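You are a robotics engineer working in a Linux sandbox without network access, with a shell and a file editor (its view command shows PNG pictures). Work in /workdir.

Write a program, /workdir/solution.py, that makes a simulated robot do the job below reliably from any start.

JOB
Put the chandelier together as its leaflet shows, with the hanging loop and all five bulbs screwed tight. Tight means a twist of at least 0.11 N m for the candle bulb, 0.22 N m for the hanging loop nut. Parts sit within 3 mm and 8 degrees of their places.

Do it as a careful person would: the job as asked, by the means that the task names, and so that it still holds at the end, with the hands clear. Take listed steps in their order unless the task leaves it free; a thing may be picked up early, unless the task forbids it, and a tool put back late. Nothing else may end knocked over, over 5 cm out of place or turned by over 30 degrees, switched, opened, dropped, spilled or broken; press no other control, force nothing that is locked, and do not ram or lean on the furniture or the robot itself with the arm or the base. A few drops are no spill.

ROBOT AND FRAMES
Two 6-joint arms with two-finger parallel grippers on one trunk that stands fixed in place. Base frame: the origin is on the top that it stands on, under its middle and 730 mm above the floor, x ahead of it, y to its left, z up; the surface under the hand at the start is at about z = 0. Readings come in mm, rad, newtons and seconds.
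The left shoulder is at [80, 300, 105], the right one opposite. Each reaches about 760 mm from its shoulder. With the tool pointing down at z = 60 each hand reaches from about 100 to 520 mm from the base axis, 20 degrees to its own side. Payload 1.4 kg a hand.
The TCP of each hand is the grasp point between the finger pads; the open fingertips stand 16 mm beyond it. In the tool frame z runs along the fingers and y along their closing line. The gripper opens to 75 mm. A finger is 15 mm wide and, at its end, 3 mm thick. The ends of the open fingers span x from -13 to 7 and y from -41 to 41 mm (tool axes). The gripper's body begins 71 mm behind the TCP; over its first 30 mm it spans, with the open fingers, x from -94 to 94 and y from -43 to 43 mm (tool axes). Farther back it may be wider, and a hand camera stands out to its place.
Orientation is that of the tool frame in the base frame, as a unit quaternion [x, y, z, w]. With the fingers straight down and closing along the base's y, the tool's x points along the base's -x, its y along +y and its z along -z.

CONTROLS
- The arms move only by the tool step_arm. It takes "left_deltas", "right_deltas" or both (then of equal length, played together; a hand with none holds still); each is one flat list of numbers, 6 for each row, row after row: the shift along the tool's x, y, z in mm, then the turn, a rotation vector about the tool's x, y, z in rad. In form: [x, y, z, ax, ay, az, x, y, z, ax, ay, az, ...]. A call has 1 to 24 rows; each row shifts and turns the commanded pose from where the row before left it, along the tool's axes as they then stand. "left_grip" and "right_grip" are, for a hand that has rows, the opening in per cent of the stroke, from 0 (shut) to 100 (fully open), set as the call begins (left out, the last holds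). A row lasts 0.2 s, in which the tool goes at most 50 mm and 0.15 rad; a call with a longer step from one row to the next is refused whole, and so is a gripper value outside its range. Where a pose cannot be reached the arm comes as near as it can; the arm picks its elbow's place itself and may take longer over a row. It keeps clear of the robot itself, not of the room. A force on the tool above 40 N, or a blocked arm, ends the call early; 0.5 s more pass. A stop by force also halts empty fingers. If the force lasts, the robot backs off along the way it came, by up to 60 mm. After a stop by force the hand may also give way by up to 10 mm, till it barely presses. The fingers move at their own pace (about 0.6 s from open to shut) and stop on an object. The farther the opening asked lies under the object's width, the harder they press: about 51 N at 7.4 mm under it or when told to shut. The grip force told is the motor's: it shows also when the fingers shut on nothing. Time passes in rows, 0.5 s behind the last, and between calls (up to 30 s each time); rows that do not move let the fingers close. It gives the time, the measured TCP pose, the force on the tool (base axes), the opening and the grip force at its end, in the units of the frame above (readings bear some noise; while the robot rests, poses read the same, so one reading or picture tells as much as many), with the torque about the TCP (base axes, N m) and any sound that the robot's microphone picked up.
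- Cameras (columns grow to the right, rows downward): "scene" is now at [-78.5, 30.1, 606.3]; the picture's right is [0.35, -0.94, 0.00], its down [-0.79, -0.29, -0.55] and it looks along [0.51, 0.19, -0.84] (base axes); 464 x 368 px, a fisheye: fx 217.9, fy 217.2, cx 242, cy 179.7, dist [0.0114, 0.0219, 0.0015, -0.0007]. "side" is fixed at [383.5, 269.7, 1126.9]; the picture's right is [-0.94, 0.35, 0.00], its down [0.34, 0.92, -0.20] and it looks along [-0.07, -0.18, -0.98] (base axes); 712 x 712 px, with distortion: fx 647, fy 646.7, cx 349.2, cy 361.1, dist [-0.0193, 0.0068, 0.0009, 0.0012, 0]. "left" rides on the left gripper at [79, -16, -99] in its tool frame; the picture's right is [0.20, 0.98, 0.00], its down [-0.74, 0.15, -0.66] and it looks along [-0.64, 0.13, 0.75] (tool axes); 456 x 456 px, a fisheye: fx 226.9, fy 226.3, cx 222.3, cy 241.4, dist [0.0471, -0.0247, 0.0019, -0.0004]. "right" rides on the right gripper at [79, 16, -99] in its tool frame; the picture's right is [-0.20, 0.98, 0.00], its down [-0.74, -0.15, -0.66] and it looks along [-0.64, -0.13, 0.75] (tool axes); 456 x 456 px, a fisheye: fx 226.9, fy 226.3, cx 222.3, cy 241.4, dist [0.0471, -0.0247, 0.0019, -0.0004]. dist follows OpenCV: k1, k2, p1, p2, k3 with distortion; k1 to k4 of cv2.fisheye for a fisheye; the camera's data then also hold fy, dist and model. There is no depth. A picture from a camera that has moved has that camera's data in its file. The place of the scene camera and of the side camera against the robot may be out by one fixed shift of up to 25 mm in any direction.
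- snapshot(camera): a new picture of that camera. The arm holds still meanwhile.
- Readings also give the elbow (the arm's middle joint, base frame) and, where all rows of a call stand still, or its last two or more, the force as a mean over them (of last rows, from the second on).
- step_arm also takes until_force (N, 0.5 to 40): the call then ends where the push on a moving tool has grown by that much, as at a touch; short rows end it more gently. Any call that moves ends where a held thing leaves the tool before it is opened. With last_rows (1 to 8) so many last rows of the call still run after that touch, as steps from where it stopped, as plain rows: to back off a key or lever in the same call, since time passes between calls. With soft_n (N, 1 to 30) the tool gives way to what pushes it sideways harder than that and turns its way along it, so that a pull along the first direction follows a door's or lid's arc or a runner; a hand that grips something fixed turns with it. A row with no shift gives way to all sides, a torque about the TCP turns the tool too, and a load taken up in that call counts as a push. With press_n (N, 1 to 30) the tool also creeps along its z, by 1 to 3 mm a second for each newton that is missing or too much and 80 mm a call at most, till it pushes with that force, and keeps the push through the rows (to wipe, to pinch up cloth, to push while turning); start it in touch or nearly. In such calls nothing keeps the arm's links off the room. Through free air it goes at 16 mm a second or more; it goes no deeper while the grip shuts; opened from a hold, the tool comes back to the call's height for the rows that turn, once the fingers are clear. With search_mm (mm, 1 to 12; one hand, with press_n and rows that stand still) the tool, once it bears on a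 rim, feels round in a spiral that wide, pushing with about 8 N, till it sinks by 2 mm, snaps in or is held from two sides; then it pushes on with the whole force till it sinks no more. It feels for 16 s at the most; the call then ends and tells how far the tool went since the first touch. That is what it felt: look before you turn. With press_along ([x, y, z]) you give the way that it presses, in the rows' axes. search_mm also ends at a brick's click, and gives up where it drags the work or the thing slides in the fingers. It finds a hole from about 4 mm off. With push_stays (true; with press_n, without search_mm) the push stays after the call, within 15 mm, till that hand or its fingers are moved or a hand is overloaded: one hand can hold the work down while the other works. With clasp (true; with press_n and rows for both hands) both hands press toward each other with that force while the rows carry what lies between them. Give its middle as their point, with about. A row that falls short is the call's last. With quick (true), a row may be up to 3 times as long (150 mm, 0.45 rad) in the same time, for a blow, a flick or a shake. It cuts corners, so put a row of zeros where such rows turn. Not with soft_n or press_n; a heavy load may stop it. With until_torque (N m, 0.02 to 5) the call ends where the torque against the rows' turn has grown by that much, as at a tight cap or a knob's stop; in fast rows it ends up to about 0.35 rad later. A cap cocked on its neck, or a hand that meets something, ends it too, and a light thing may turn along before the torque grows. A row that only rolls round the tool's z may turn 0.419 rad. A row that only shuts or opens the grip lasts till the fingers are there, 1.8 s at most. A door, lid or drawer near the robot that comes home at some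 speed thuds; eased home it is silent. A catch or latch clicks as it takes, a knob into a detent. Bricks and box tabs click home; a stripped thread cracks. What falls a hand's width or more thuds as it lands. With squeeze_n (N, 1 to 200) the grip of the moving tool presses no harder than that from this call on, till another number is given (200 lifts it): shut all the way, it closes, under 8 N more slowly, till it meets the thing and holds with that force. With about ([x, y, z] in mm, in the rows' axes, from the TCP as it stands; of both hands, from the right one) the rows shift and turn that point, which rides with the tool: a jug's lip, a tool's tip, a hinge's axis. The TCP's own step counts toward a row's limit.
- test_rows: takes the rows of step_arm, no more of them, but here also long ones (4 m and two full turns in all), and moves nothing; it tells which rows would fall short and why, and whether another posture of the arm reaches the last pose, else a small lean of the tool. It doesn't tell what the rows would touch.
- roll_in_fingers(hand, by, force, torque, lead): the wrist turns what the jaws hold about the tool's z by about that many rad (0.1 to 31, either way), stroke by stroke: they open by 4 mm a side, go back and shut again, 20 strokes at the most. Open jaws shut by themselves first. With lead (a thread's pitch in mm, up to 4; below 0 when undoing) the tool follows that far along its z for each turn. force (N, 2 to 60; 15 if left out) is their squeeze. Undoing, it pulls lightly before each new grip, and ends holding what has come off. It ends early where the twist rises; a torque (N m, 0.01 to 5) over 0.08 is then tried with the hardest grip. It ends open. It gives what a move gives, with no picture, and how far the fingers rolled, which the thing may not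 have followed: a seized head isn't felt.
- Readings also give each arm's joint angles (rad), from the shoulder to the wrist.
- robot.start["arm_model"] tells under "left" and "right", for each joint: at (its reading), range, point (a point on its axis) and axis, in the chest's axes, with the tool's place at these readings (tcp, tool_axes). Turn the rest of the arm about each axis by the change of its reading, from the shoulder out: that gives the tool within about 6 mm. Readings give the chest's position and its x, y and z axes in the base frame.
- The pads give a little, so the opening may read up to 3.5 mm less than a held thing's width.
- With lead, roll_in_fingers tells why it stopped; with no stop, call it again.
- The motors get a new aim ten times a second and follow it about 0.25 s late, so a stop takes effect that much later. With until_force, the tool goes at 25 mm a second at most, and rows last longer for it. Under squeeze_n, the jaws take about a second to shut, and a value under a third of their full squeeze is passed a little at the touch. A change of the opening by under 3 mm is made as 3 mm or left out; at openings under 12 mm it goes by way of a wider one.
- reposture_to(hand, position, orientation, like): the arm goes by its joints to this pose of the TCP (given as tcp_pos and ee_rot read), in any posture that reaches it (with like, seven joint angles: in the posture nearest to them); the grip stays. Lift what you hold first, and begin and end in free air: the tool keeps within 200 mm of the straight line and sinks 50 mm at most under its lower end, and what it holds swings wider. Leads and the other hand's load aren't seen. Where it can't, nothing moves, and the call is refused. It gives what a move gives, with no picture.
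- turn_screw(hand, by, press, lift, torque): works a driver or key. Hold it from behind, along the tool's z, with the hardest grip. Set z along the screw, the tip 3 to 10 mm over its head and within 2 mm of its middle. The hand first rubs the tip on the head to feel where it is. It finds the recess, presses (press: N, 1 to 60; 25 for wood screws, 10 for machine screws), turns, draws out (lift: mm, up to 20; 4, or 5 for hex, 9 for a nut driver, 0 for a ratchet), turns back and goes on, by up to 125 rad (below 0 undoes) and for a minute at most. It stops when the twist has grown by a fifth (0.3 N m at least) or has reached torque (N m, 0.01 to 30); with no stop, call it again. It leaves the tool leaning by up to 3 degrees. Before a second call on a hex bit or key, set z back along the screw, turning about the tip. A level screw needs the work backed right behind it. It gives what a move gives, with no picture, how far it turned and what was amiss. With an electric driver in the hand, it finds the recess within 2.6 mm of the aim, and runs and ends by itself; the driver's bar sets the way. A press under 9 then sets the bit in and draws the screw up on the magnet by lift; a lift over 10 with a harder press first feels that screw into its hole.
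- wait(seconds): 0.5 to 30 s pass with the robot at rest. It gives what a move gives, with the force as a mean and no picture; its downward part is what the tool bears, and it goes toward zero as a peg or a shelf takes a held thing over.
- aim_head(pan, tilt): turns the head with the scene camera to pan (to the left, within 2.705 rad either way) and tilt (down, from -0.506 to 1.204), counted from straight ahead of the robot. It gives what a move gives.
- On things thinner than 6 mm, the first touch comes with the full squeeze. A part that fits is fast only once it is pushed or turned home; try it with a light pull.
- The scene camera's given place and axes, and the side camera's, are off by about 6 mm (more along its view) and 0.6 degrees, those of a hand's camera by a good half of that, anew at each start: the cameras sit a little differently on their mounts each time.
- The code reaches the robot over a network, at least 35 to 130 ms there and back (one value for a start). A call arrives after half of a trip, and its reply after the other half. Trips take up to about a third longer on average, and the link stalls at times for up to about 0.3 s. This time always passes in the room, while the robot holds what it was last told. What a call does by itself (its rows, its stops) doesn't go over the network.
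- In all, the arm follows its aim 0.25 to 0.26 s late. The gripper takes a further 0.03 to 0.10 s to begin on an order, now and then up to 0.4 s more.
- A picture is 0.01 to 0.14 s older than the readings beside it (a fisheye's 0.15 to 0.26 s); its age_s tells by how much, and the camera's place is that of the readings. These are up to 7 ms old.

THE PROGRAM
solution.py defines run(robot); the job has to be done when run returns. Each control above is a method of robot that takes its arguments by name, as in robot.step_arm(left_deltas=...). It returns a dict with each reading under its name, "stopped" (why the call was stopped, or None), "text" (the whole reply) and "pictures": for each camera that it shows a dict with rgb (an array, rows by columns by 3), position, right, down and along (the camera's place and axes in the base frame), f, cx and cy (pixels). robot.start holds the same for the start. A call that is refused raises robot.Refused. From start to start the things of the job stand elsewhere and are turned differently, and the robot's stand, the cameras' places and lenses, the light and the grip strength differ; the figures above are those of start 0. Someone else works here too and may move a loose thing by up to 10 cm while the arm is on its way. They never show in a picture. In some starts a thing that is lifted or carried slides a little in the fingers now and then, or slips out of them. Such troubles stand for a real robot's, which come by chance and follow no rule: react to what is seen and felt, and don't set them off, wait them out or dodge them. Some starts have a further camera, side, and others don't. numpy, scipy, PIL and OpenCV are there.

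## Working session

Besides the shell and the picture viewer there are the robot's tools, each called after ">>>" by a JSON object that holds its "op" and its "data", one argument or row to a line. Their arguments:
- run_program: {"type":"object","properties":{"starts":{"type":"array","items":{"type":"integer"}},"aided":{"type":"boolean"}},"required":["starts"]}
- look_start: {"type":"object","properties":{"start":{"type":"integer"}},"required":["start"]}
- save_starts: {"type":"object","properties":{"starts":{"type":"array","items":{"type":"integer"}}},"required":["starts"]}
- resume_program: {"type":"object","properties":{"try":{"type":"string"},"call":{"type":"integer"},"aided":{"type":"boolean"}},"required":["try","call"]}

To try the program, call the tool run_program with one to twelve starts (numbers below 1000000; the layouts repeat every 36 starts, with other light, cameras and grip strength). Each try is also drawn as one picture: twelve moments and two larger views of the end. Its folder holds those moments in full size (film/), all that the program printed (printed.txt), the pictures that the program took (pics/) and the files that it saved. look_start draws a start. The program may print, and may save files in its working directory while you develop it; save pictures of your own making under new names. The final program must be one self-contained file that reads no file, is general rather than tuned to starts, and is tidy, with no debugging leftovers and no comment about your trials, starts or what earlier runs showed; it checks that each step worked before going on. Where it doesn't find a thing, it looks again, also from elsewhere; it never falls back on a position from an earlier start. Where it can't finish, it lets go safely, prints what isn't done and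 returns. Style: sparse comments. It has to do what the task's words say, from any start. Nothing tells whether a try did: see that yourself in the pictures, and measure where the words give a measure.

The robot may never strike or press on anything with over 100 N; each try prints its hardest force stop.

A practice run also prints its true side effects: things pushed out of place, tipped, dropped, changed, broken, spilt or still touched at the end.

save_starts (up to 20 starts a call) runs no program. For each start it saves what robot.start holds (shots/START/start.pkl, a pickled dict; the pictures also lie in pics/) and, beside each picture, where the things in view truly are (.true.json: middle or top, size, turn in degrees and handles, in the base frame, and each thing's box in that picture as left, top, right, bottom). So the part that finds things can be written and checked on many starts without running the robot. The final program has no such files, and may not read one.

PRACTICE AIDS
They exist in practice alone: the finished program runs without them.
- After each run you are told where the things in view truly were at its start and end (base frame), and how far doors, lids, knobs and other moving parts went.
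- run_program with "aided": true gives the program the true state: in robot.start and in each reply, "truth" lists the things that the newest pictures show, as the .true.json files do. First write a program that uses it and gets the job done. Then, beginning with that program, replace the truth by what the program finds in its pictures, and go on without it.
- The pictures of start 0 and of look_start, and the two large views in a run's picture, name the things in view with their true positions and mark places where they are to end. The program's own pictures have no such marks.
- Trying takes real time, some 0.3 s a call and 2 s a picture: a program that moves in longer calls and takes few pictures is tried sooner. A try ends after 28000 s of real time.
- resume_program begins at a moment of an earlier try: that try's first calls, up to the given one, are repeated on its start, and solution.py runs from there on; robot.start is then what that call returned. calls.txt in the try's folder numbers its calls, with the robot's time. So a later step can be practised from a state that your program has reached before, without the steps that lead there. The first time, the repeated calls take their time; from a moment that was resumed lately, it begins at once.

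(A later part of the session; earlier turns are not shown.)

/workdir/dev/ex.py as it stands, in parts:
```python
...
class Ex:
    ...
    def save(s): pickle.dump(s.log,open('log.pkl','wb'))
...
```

>>> {"op": "run_program", "data": {
  "starts": [86,87,88,89,90,91]
}}

```text
start 86: the program ran to its end; ended at 2349 s after 1478 calls; force stops 0; side effects: none; picture: runs/038_start86/film.png
truly, at the start (base frame, mm): chandelier frame middle [406.0, 94.0, 115.0], turned -90.0 degrees; brass drip cup middle [493.0, 469.0, 27.0], turned -90.0 degrees; candle sleeve middle [208.0, 344.0, 40.0], turned 80.0 degrees; brass drip cup middle [493.0, 384.0, 27.0], turned -90.0 degrees; candle sleeve middle [241.0, 163.0, 40.0], turned -18.0 degrees; brass drip cup middle [494.0, 299.0, 27.0], turned -90.0 degrees; candle sleeve middle [259.0, 310.0, 40.0], turned 86.0 degrees; brass drip cup middle [408.0, 469.0, 27.0], turned -90.0 degrees; candle sleeve middle [246.0, 465.0, 40.0], turned -54.0 degrees; brass drip cup middle [408.0, 384.0, 27.0], turned -90.0 degrees; candle sleeve middle [216.0, 247.0, 40.0], turned 58.0 degrees; brass column foot middle [566.0, -200.0, 15.0], turned -2.0 degrees; wooden column vase middle [241.0, -350.0, 25.0], turned 115.0 degrees; green column ball middle [249.0, -215.0, 29.0], turned 163.0 degrees; brass column neck middle [195.0, -281.0, 14.0], turned -151.0 degrees; candle bulb middle [345.0, -373.0, 17.0], turned -43.0 degrees
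truly, at the end (base frame, mm): chandelier frame middle [417.0, 99.0, 115.0], turned -90.0 degrees; brass drip cup middle [443.0, 215.0, 99.0], turned -133.0 degrees; candle sleeve middle [306.0, 28.0, 123.0], turned -12.0 degrees; brass drip cup middle [443.0, -17.0, 99.0], turned -150.0 degrees; candle sleeve middle [442.0, -17.0, 123.0], turned -46.0 degrees; brass drip cup middle [527.0, 98.0, 99.0], turned -120.0 degrees; candle sleeve middle [443.0, 215.0, 123.0], turned 34.0 degrees; brass drip cup middle [306.0, 172.0, 99.0], turned -160.0 degrees; candle sleeve middle [527.0, 98.0, 123.0], turned -136.0 degrees; brass drip cup middle [306.0, 28.0, 99.0], turned -151.0 degrees; candle sleeve middle [307.0, 171.0, 123.0], turned 7.0 degrees; brass column foot middle [405.0, 99.0, 95.0], turned 81.0 degrees; wooden column vase middle [405.0, 100.0, 128.0], turned -127.0 degrees; green column ball middle [405.0, 100.0, 170.0], turned -142.0 degrees; brass column neck middle [405.0, 100.0, 194.0], turned -36.0 degrees; candle bulb middle [527.0, 98.0, 184.0], turned -157.0 degrees
The chandelier is put together.

start 87: the program ran to its end; ended at 2568 s after 1623 calls; force stops 0; side effects: none; picture: runs/038_start87/film.png
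truly, at the start (base frame, mm): chandelier frame middle [401.0, 114.0, 115.0], turned -92.0 degrees; brass drip cup middle [501.0, 486.0, 27.0], turned -92.0 degrees; candle sleeve middle [267.0, 330.0, 40.0], turned 139.0 degrees; brass drip cup middle [498.0, 401.0, 27.0], turned -92.0 degrees; candle sleeve middle [211.0, 186.0, 40.0], turned -66.0 degrees; brass drip cup middle [496.0, 316.0, 27.0], turned -92.0 degrees; candle sleeve middle [172.0, 363.0, 12.0], turned 88.0 degrees; brass drip cup middle [416.0, 488.0, 27.0], turned -92.0 degrees; candle sleeve middle [349.0, 306.0, 40.0], turned 85.0 degrees; brass drip cup middle [413.0, 403.0, 27.0], turned -92.0 degrees; candle sleeve middle [172.0, 443.0, 12.0], turned -88.0 degrees; brass column foot middle [537.0, -177.0, 18.0], turned 120.0 degrees; wooden column vase middle [360.0, -99.0, 37.0], turned -4.0 degrees; green column ball middle [285.0, -299.0, 29.0], turned -139.0 degrees; brass column neck middle [179.0, -248.0, 15.0], turned 154.0 degrees; candle bulb middle [452.0, -157.0, 29.0], turned -43.0 degrees
truly, at the end (base frame, mm): chandelier frame middle [404.0, 112.0, 115.0], turned -94.0 degrees; brass drip cup middle [422.0, -6.0, 99.0], turned -178.0 degrees; candle sleeve middle [438.0, 225.0, 123.0], turned 103.0 degrees; brass drip cup middle [290.0, 48.0, 99.0], turned -152.0 degrees; candle sleeve middle [422.0, -5.0, 123.0], turned -131.0 degrees; brass drip cup middle [299.0, 190.0, 99.0], turned -112.0 degrees; candle sleeve middle [289.0, 48.0, 123.0], turned -26.0 degrees; brass drip cup middle [515.0, 104.0, 99.0], turned -148.0 degrees; candle sleeve middle [515.0, 104.0, 123.0], turned 51.0 degrees; brass drip cup middle [438.0, 225.0, 99.0], turned -124.0 degrees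; candle sleeve middle [300.0, 191.0, 123.0], turned -129.0 degrees; brass column foot middle [393.0, 113.0, 95.0], turned 172.0 degrees; wooden column vase middle [392.0, 112.0, 128.0], turned 14.0 degrees; green column ball middle [393.0, 113.0, 170.0], turned -133.0 degrees; brass column neck middle [393.0, 112.0, 194.0], turned -84.0 degrees; candle bulb middle [289.0, 48.0, 184.0], turned -79.0 degrees
neck: no room to grip
The chandelier is put together.

start 88: the program ran to its end; ended at 2463 s after 1599 calls; force stops 0; side effects: none; picture: runs/038_start88/film.png
truly, at the start (base frame, mm): chandelier frame middle [410.0, 63.0, 115.0], turned 88.0 degrees; brass drip cup middle [485.0, 465.0, 27.0], turned -90.0 degrees; candle sleeve middle [253.0, 498.0, 40.0], turned 11.0 degrees; brass drip cup middle [485.0, 380.0, 27.0], turned -90.0 degrees; candle sleeve middle [208.0, 153.0, 40.0], turned -10.0 degrees; brass drip cup middle [485.0, 295.0, 27.0], turned -90.0 degrees; candle sleeve middle [196.0, 452.0, 40.0], turned -6.0 degrees; brass drip cup middle [400.0, 465.0, 27.0], turned -90.0 degrees; candle sleeve middle [364.0, 278.0, 40.0], turned -167.0 degrees; brass drip cup middle [400.0, 380.0, 27.0], turned -90.0 degrees; candle sleeve middle [161.0, 546.0, 12.0], turned -151.0 degrees; brass column foot middle [168.0, -176.0, 8.0], turned 52.0 degrees; wooden column vase middle [574.0, -331.0, 25.0], turned 163.0 degrees; green column ball middle [215.0, -328.0, 29.0], turned 132.0 degrees; brass column neck middle [166.0, -88.0, 8.0], turned 83.0 degrees; candle bulb middle [405.0, -349.0, 16.0], turned 82.0 degrees
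truly, at the end (base frame, mm): chandelier frame middle [414.0, 70.0, 115.0], turned 83.0 degrees; brass drip cup middle [516.0, -14.0, 99.0], turned -132.0 degrees; candle sleeve middle [533.0, 128.0, 123.0], turned -50.0 degrees; brass drip cup middle [533.0, 128.0, 99.0], turned -113.0 degrees; candle sleeve middle [402.0, 188.0, 123.0], turned 0.0 degrees; brass drip cup middle [305.0, 83.0, 99.0], turned -142.0 degrees; candle sleeve middle [375.0, -42.0, 123.0], turned -135.0 degrees; brass drip cup middle [375.0, -42.0, 99.0], turned -162.0 degrees; candle sleeve middle [516.0, -14.0, 123.0], turned 162.0 degrees; brass drip cup middle [403.0, 189.0, 99.0], turned 32.0 degrees; candle sleeve middle [305.0, 83.0, 123.0], turned 74.0 degrees; brass column foot middle [427.0, 69.0, 95.0], turned 163.0 degrees; wooden column vase middle [426.0, 68.0, 128.0], turned 164.0 degrees; green column ball middle [426.0, 68.0, 170.0], turned -173.0 degrees; brass column neck middle [426.0, 68.0, 194.0], turned 166.0 degrees; candle bulb middle [305.0, 83.0, 184.0], turned 15.0 degrees
bulb: the fingers don't get to it
The chandelier is put together.

start 89: the program ran to its end; ended at 2534 s after 1613 calls; force stops 0; side effects: none; picture: runs/038_start89/film.png
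truly, at the start (base frame, mm): chandelier frame middle [397.0, 90.0, 115.0], turned -90.0 degrees; brass drip cup middle [485.0, 465.0, 27.0], turned -90.0 degrees; candle sleeve middle [240.0, 335.0, 40.0], turned 15.0 degrees; brass drip cup middle [485.0, 380.0, 27.0], turned -90.0 degrees; candle sleeve middle [217.0, 421.0, 40.0], turned 117.0 degrees; brass drip cup middle [485.0, 295.0, 27.0], turned -90.0 degrees; candle sleeve middle [207.0, 97.0, 40.0], turned -31.0 degrees; brass drip cup middle [400.0, 465.0, 27.0], turned -90.0 degrees; candle sleeve middle [341.0, 278.0, 40.0], turned -105.0 degrees; brass drip cup middle [400.0, 380.0, 27.0], turned -90.0 degrees; candle sleeve middle [209.0, 377.0, 40.0], turned -168.0 degrees; brass column foot middle [436.0, -95.0, 20.0], turned 178.0 degrees; wooden column vase middle [321.0, -407.0, 18.0], turned -8.0 degrees; green column ball middle [376.0, -372.0, 17.0], turned -104.0 degrees; brass column neck middle [361.0, -233.0, 20.0], turned -176.0 degrees; candle bulb middle [256.0, -126.0, 29.0], turned -66.0 degrees
truly, at the end (base frame, mm): chandelier frame middle [395.0, 92.0, 115.0], turned -91.0 degrees; brass drip cup middle [419.0, -25.0, 99.0], turned -163.0 degrees; candle sleeve middle [283.0, 22.0, 123.0], turned -91.0 degrees; brass drip cup middle [505.0, 89.0, 99.0], turned -133.0 degrees; candle sleeve middle [424.0, 207.0, 123.0], turned 25.0 degrees; brass drip cup middle [424.0, 206.0, 99.0], turned -111.0 degrees; candle sleeve middle [419.0, -25.0, 123.0], turned -18.0 degrees; brass drip cup middle [284.0, 23.0, 99.0], turned -174.0 degrees; candle sleeve middle [505.0, 88.0, 123.0], turned -137.0 degrees; brass drip cup middle [287.0, 166.0, 99.0], turned -132.0 degrees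; candle sleeve middle [287.0, 166.0, 123.0], turned 92.0 degrees; brass column foot middle [384.0, 91.0, 95.0], turned -170.0 degrees; wooden column vase middle [384.0, 92.0, 128.0], turned 148.0 degrees; green column ball middle [384.0, 92.0, 170.0], turned -64.0 degrees; brass column neck middle [383.0, 92.0, 194.0], turned -156.0 degrees; candle bulb middle [418.0, -25.0, 184.0], turned -121.0 degrees
ball: the ball isn't where it was
loop: the fingers don't get to it
loop: the fingers don't get to it
The chandelier is put together.

start 90: the program ran to its end; ended at 2333 s after 1494 calls; force stops 0; side effects: none; picture: runs/038_start90/film.png
truly, at the start (base frame, mm): chandelier frame middle [397.0, 90.0, 115.0], turned -90.0 degrees; brass drip cup middle [485.0, 465.0, 27.0], turned -90.0 degrees; candle sleeve middle [236.0, 293.0, 40.0], turned 96.0 degrees; brass drip cup middle [485.0, 380.0, 27.0], turned -90.0 degrees; candle sleeve middle [563.0, 534.0, 12.0], turned 120.0 degrees; brass drip cup middle [485.0, 295.0, 27.0], turned -90.0 degrees; candle sleeve middle [203.0, 91.0, 40.0], turned 83.0 degrees; brass drip cup middle [400.0, 465.0, 27.0], turned -90.0 degrees; candle sleeve middle [229.0, 472.0, 40.0], turned -136.0 degrees; brass drip cup middle [400.0, 380.0, 27.0], turned -90.0 degrees; candle sleeve middle [157.0, 389.0, 12.0], turned -79.0 degrees; brass column foot middle [231.0, -351.0, 15.0], turned 142.0 degrees; wooden column vase middle [568.0, -303.0, 25.0], turned -110.0 degrees; green column ball middle [264.0, -221.0, 29.0], turned 118.0 degrees; brass column neck middle [420.0, -125.0, 20.0], turned 64.0 degrees; candle bulb middle [438.0, -195.0, 30.0], turned 45.0 degrees
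truly, at the end (base frame, mm): chandelier frame middle [395.0, 89.0, 115.0], turned -97.0 degrees; brass drip cup middle [433.0, 200.0, 99.0], turned -134.0 degrees; candle sleeve middle [434.0, 201.0, 123.0], turned 46.0 degrees; brass drip cup middle [504.0, 76.0, 99.0], turned -135.0 degrees; candle sleeve middle [293.0, 172.0, 123.0], turned -115.0 degrees; brass drip cup middle [408.0, -29.0, 99.0], turned -145.0 degrees; candle sleeve middle [504.0, 76.0, 123.0], turned 101.0 degrees; brass drip cup middle [293.0, 172.0, 99.0], turned -154.0 degrees; candle sleeve middle [408.0, -30.0, 123.0], turned 114.0 degrees; brass drip cup middle [277.0, 30.0, 99.0], turned -159.0 degrees; candle sleeve middle [277.0, 30.0, 123.0], turned -98.0 degrees; brass column foot middle [383.0, 90.0, 95.0], turned -89.0 degrees; wooden column vase middle [382.0, 90.0, 128.0], turned -60.0 degrees; green column ball middle [383.0, 90.0, 170.0], turned 160.0 degrees; brass column neck middle [383.0, 90.0, 194.0], turned 71.0 degrees; candle bulb middle [293.0, 172.0, 184.0], turned -163.0 degrees
The chandelier is put together.

start 91: the program ran to its end; ended at 2426 s after 1647 calls; force stops 0; side effects: none; picture: runs/038_start91/film.png
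truly, at the start (base frame, mm): chandelier frame middle [376.0, 107.0, 115.0], turned 92.0 degrees; brass drip cup middle [477.0, 468.0, 27.0], turned -90.0 degrees; candle sleeve middle [256.0, 511.0, 40.0], turned 159.0 degrees; brass drip cup middle [477.0, 383.0, 27.0], turned -90.0 degrees; candle sleeve middle [312.0, 558.0, 12.0], turned 179.0 degrees; brass drip cup middle [477.0, 298.0, 27.0], turned -90.0 degrees; candle sleeve middle [199.0, 123.0, 40.0], turned -28.0 degrees; brass drip cup middle [392.0, 468.0, 27.0], turned -90.0 degrees; candle sleeve middle [167.0, 544.0, 12.0], turned -135.0 degrees; brass drip cup middle [392.0, 383.0, 27.0], turned -90.0 degrees; candle sleeve middle [335.0, 281.0, 40.0], turned 142.0 degrees; brass column foot middle [226.0, -128.0, 20.0], turned 47.0 degrees; wooden column vase middle [322.0, -322.0, 37.0], turned -67.0 degrees; green column ball middle [398.0, -309.0, 29.0], turned 159.0 degrees; brass column neck middle [335.0, -191.0, 20.0], turned 120.0 degrees; candle bulb middle [438.0, -91.0, 29.0], turned -69.0 degrees
truly, at the end (base frame, mm): chandelier frame middle [375.0, 102.0, 115.0], turned 90.0 degrees; brass drip cup middle [486.0, 172.0, 99.0], turned -116.0 degrees; candle sleeve middle [485.0, 29.0, 123.0], turned 82.0 degrees; brass drip cup middle [484.0, 29.0, 99.0], turned -127.0 degrees; candle sleeve middle [265.0, 102.0, 123.0], turned -177.0 degrees; brass drip cup middle [348.0, -14.0, 99.0], turned -135.0 degrees; candle sleeve middle [348.0, -14.0, 123.0], turned -43.0 degrees; brass drip cup middle [350.0, 217.0, 99.0], turned -135.0 degrees; candle sleeve middle [350.0, 217.0, 123.0], turned 113.0 degrees; brass drip cup middle [265.0, 102.0, 99.0], turned -134.0 degrees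; candle sleeve middle [486.0, 172.0, 123.0], turned 146.0 degrees; brass column foot middle [386.0, 102.0, 95.0], turned 78.0 degrees; wooden column vase middle [387.0, 102.0, 128.0], turned -57.0 degrees; green column ball middle [387.0, 102.0, 170.0], turned -147.0 degrees; brass column neck middle [387.0, 102.0, 194.0], turned -173.0 degrees; candle bulb middle [486.0, 172.0, 184.0], turned -14.0 degrees
bulb: the fingers don't get to it
The chandelier is put together.
```

```bash
cd /workdir && cp solution.py solution_final38.py && cp -r src src_38 && ls runs/038_start86 runs/038_start86/film && python3 -c "
from PIL import Image
print(Image.open('runs/038_start86/film.png').size)"
```

```text
runs/038_start86:
calls.txt
film
film.png
pics
printed.txt
solution.py

runs/038_start86/film:
00_0s.png
01_50s.png
02_113s.png
03_215s.png
04_344s.png
05_542s.png
06_785s.png
07_969s.png
08_1201s.png
09_1561s.png
10_1921s.png
11_2349s.png
(1280, 1000)
```

View /workdir/runs/038_start86/film.png

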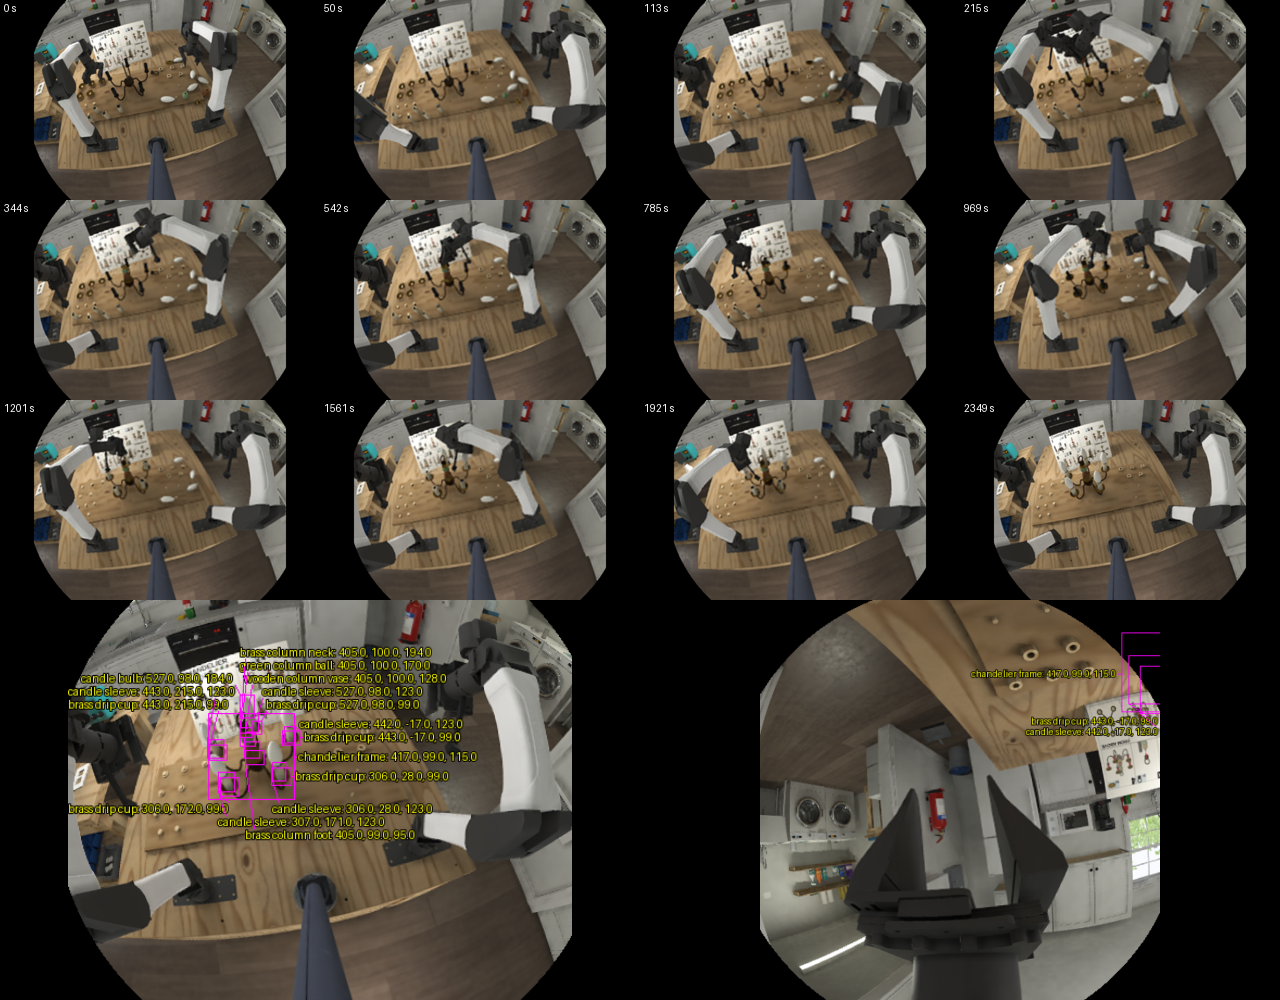

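```bash
cd /workdir && tail -n 12 runs/038_start86/calls.txt | cut -c1-250; ls runs/038_start86/pics | tail -8; python3 -c "
from PIL import Image
import glob
ims=[]
for s in range(86,92):
    f=sorted(glob.glob(f'runs/038_start{s}/film/11_*'))[0]
    im=Image.open(f); print(im.size); ims.append(im)
w,h=ims[0].size
o=Image.new('RGB',(1500,1000))
for k,im in enumerate(ims):
    w,h=im.size
    o.paste(im.crop((int(w*.15),int(h*.05),int(w*.75),int(h*.05+w*.6))).resize((500,500),Image.LANCZOS),(k%3*500,k//3*500))
o.save('view/a.png')"; df -h /workdir | tail -1
```

```text
1467 2330.2 s snapshot
1468 2334.1 s step_arm
1469 2334.2 s snapshot
1470 2336.7 s step_arm
1471 2336.8 s snapshot
1472 2339.3 s step_arm
1473 2339.4 s snapshot
1474 2340.7 s step_arm
1475 2342.5 s step_arm
1476 2343.5 s step_arm
1477 2345.4 s step_arm
1478 2348.6 s step_arm
990_left.json
990_left.png
993_left.json
993_left.png
996_left.json
996_left.png
999_left.json
999_left.png
(640, 400)
(640, 400)
(640, 400)
(640, 400)
(640, 400)
(640, 400)
/dev/vda        252G   18G   64G  22% /
```

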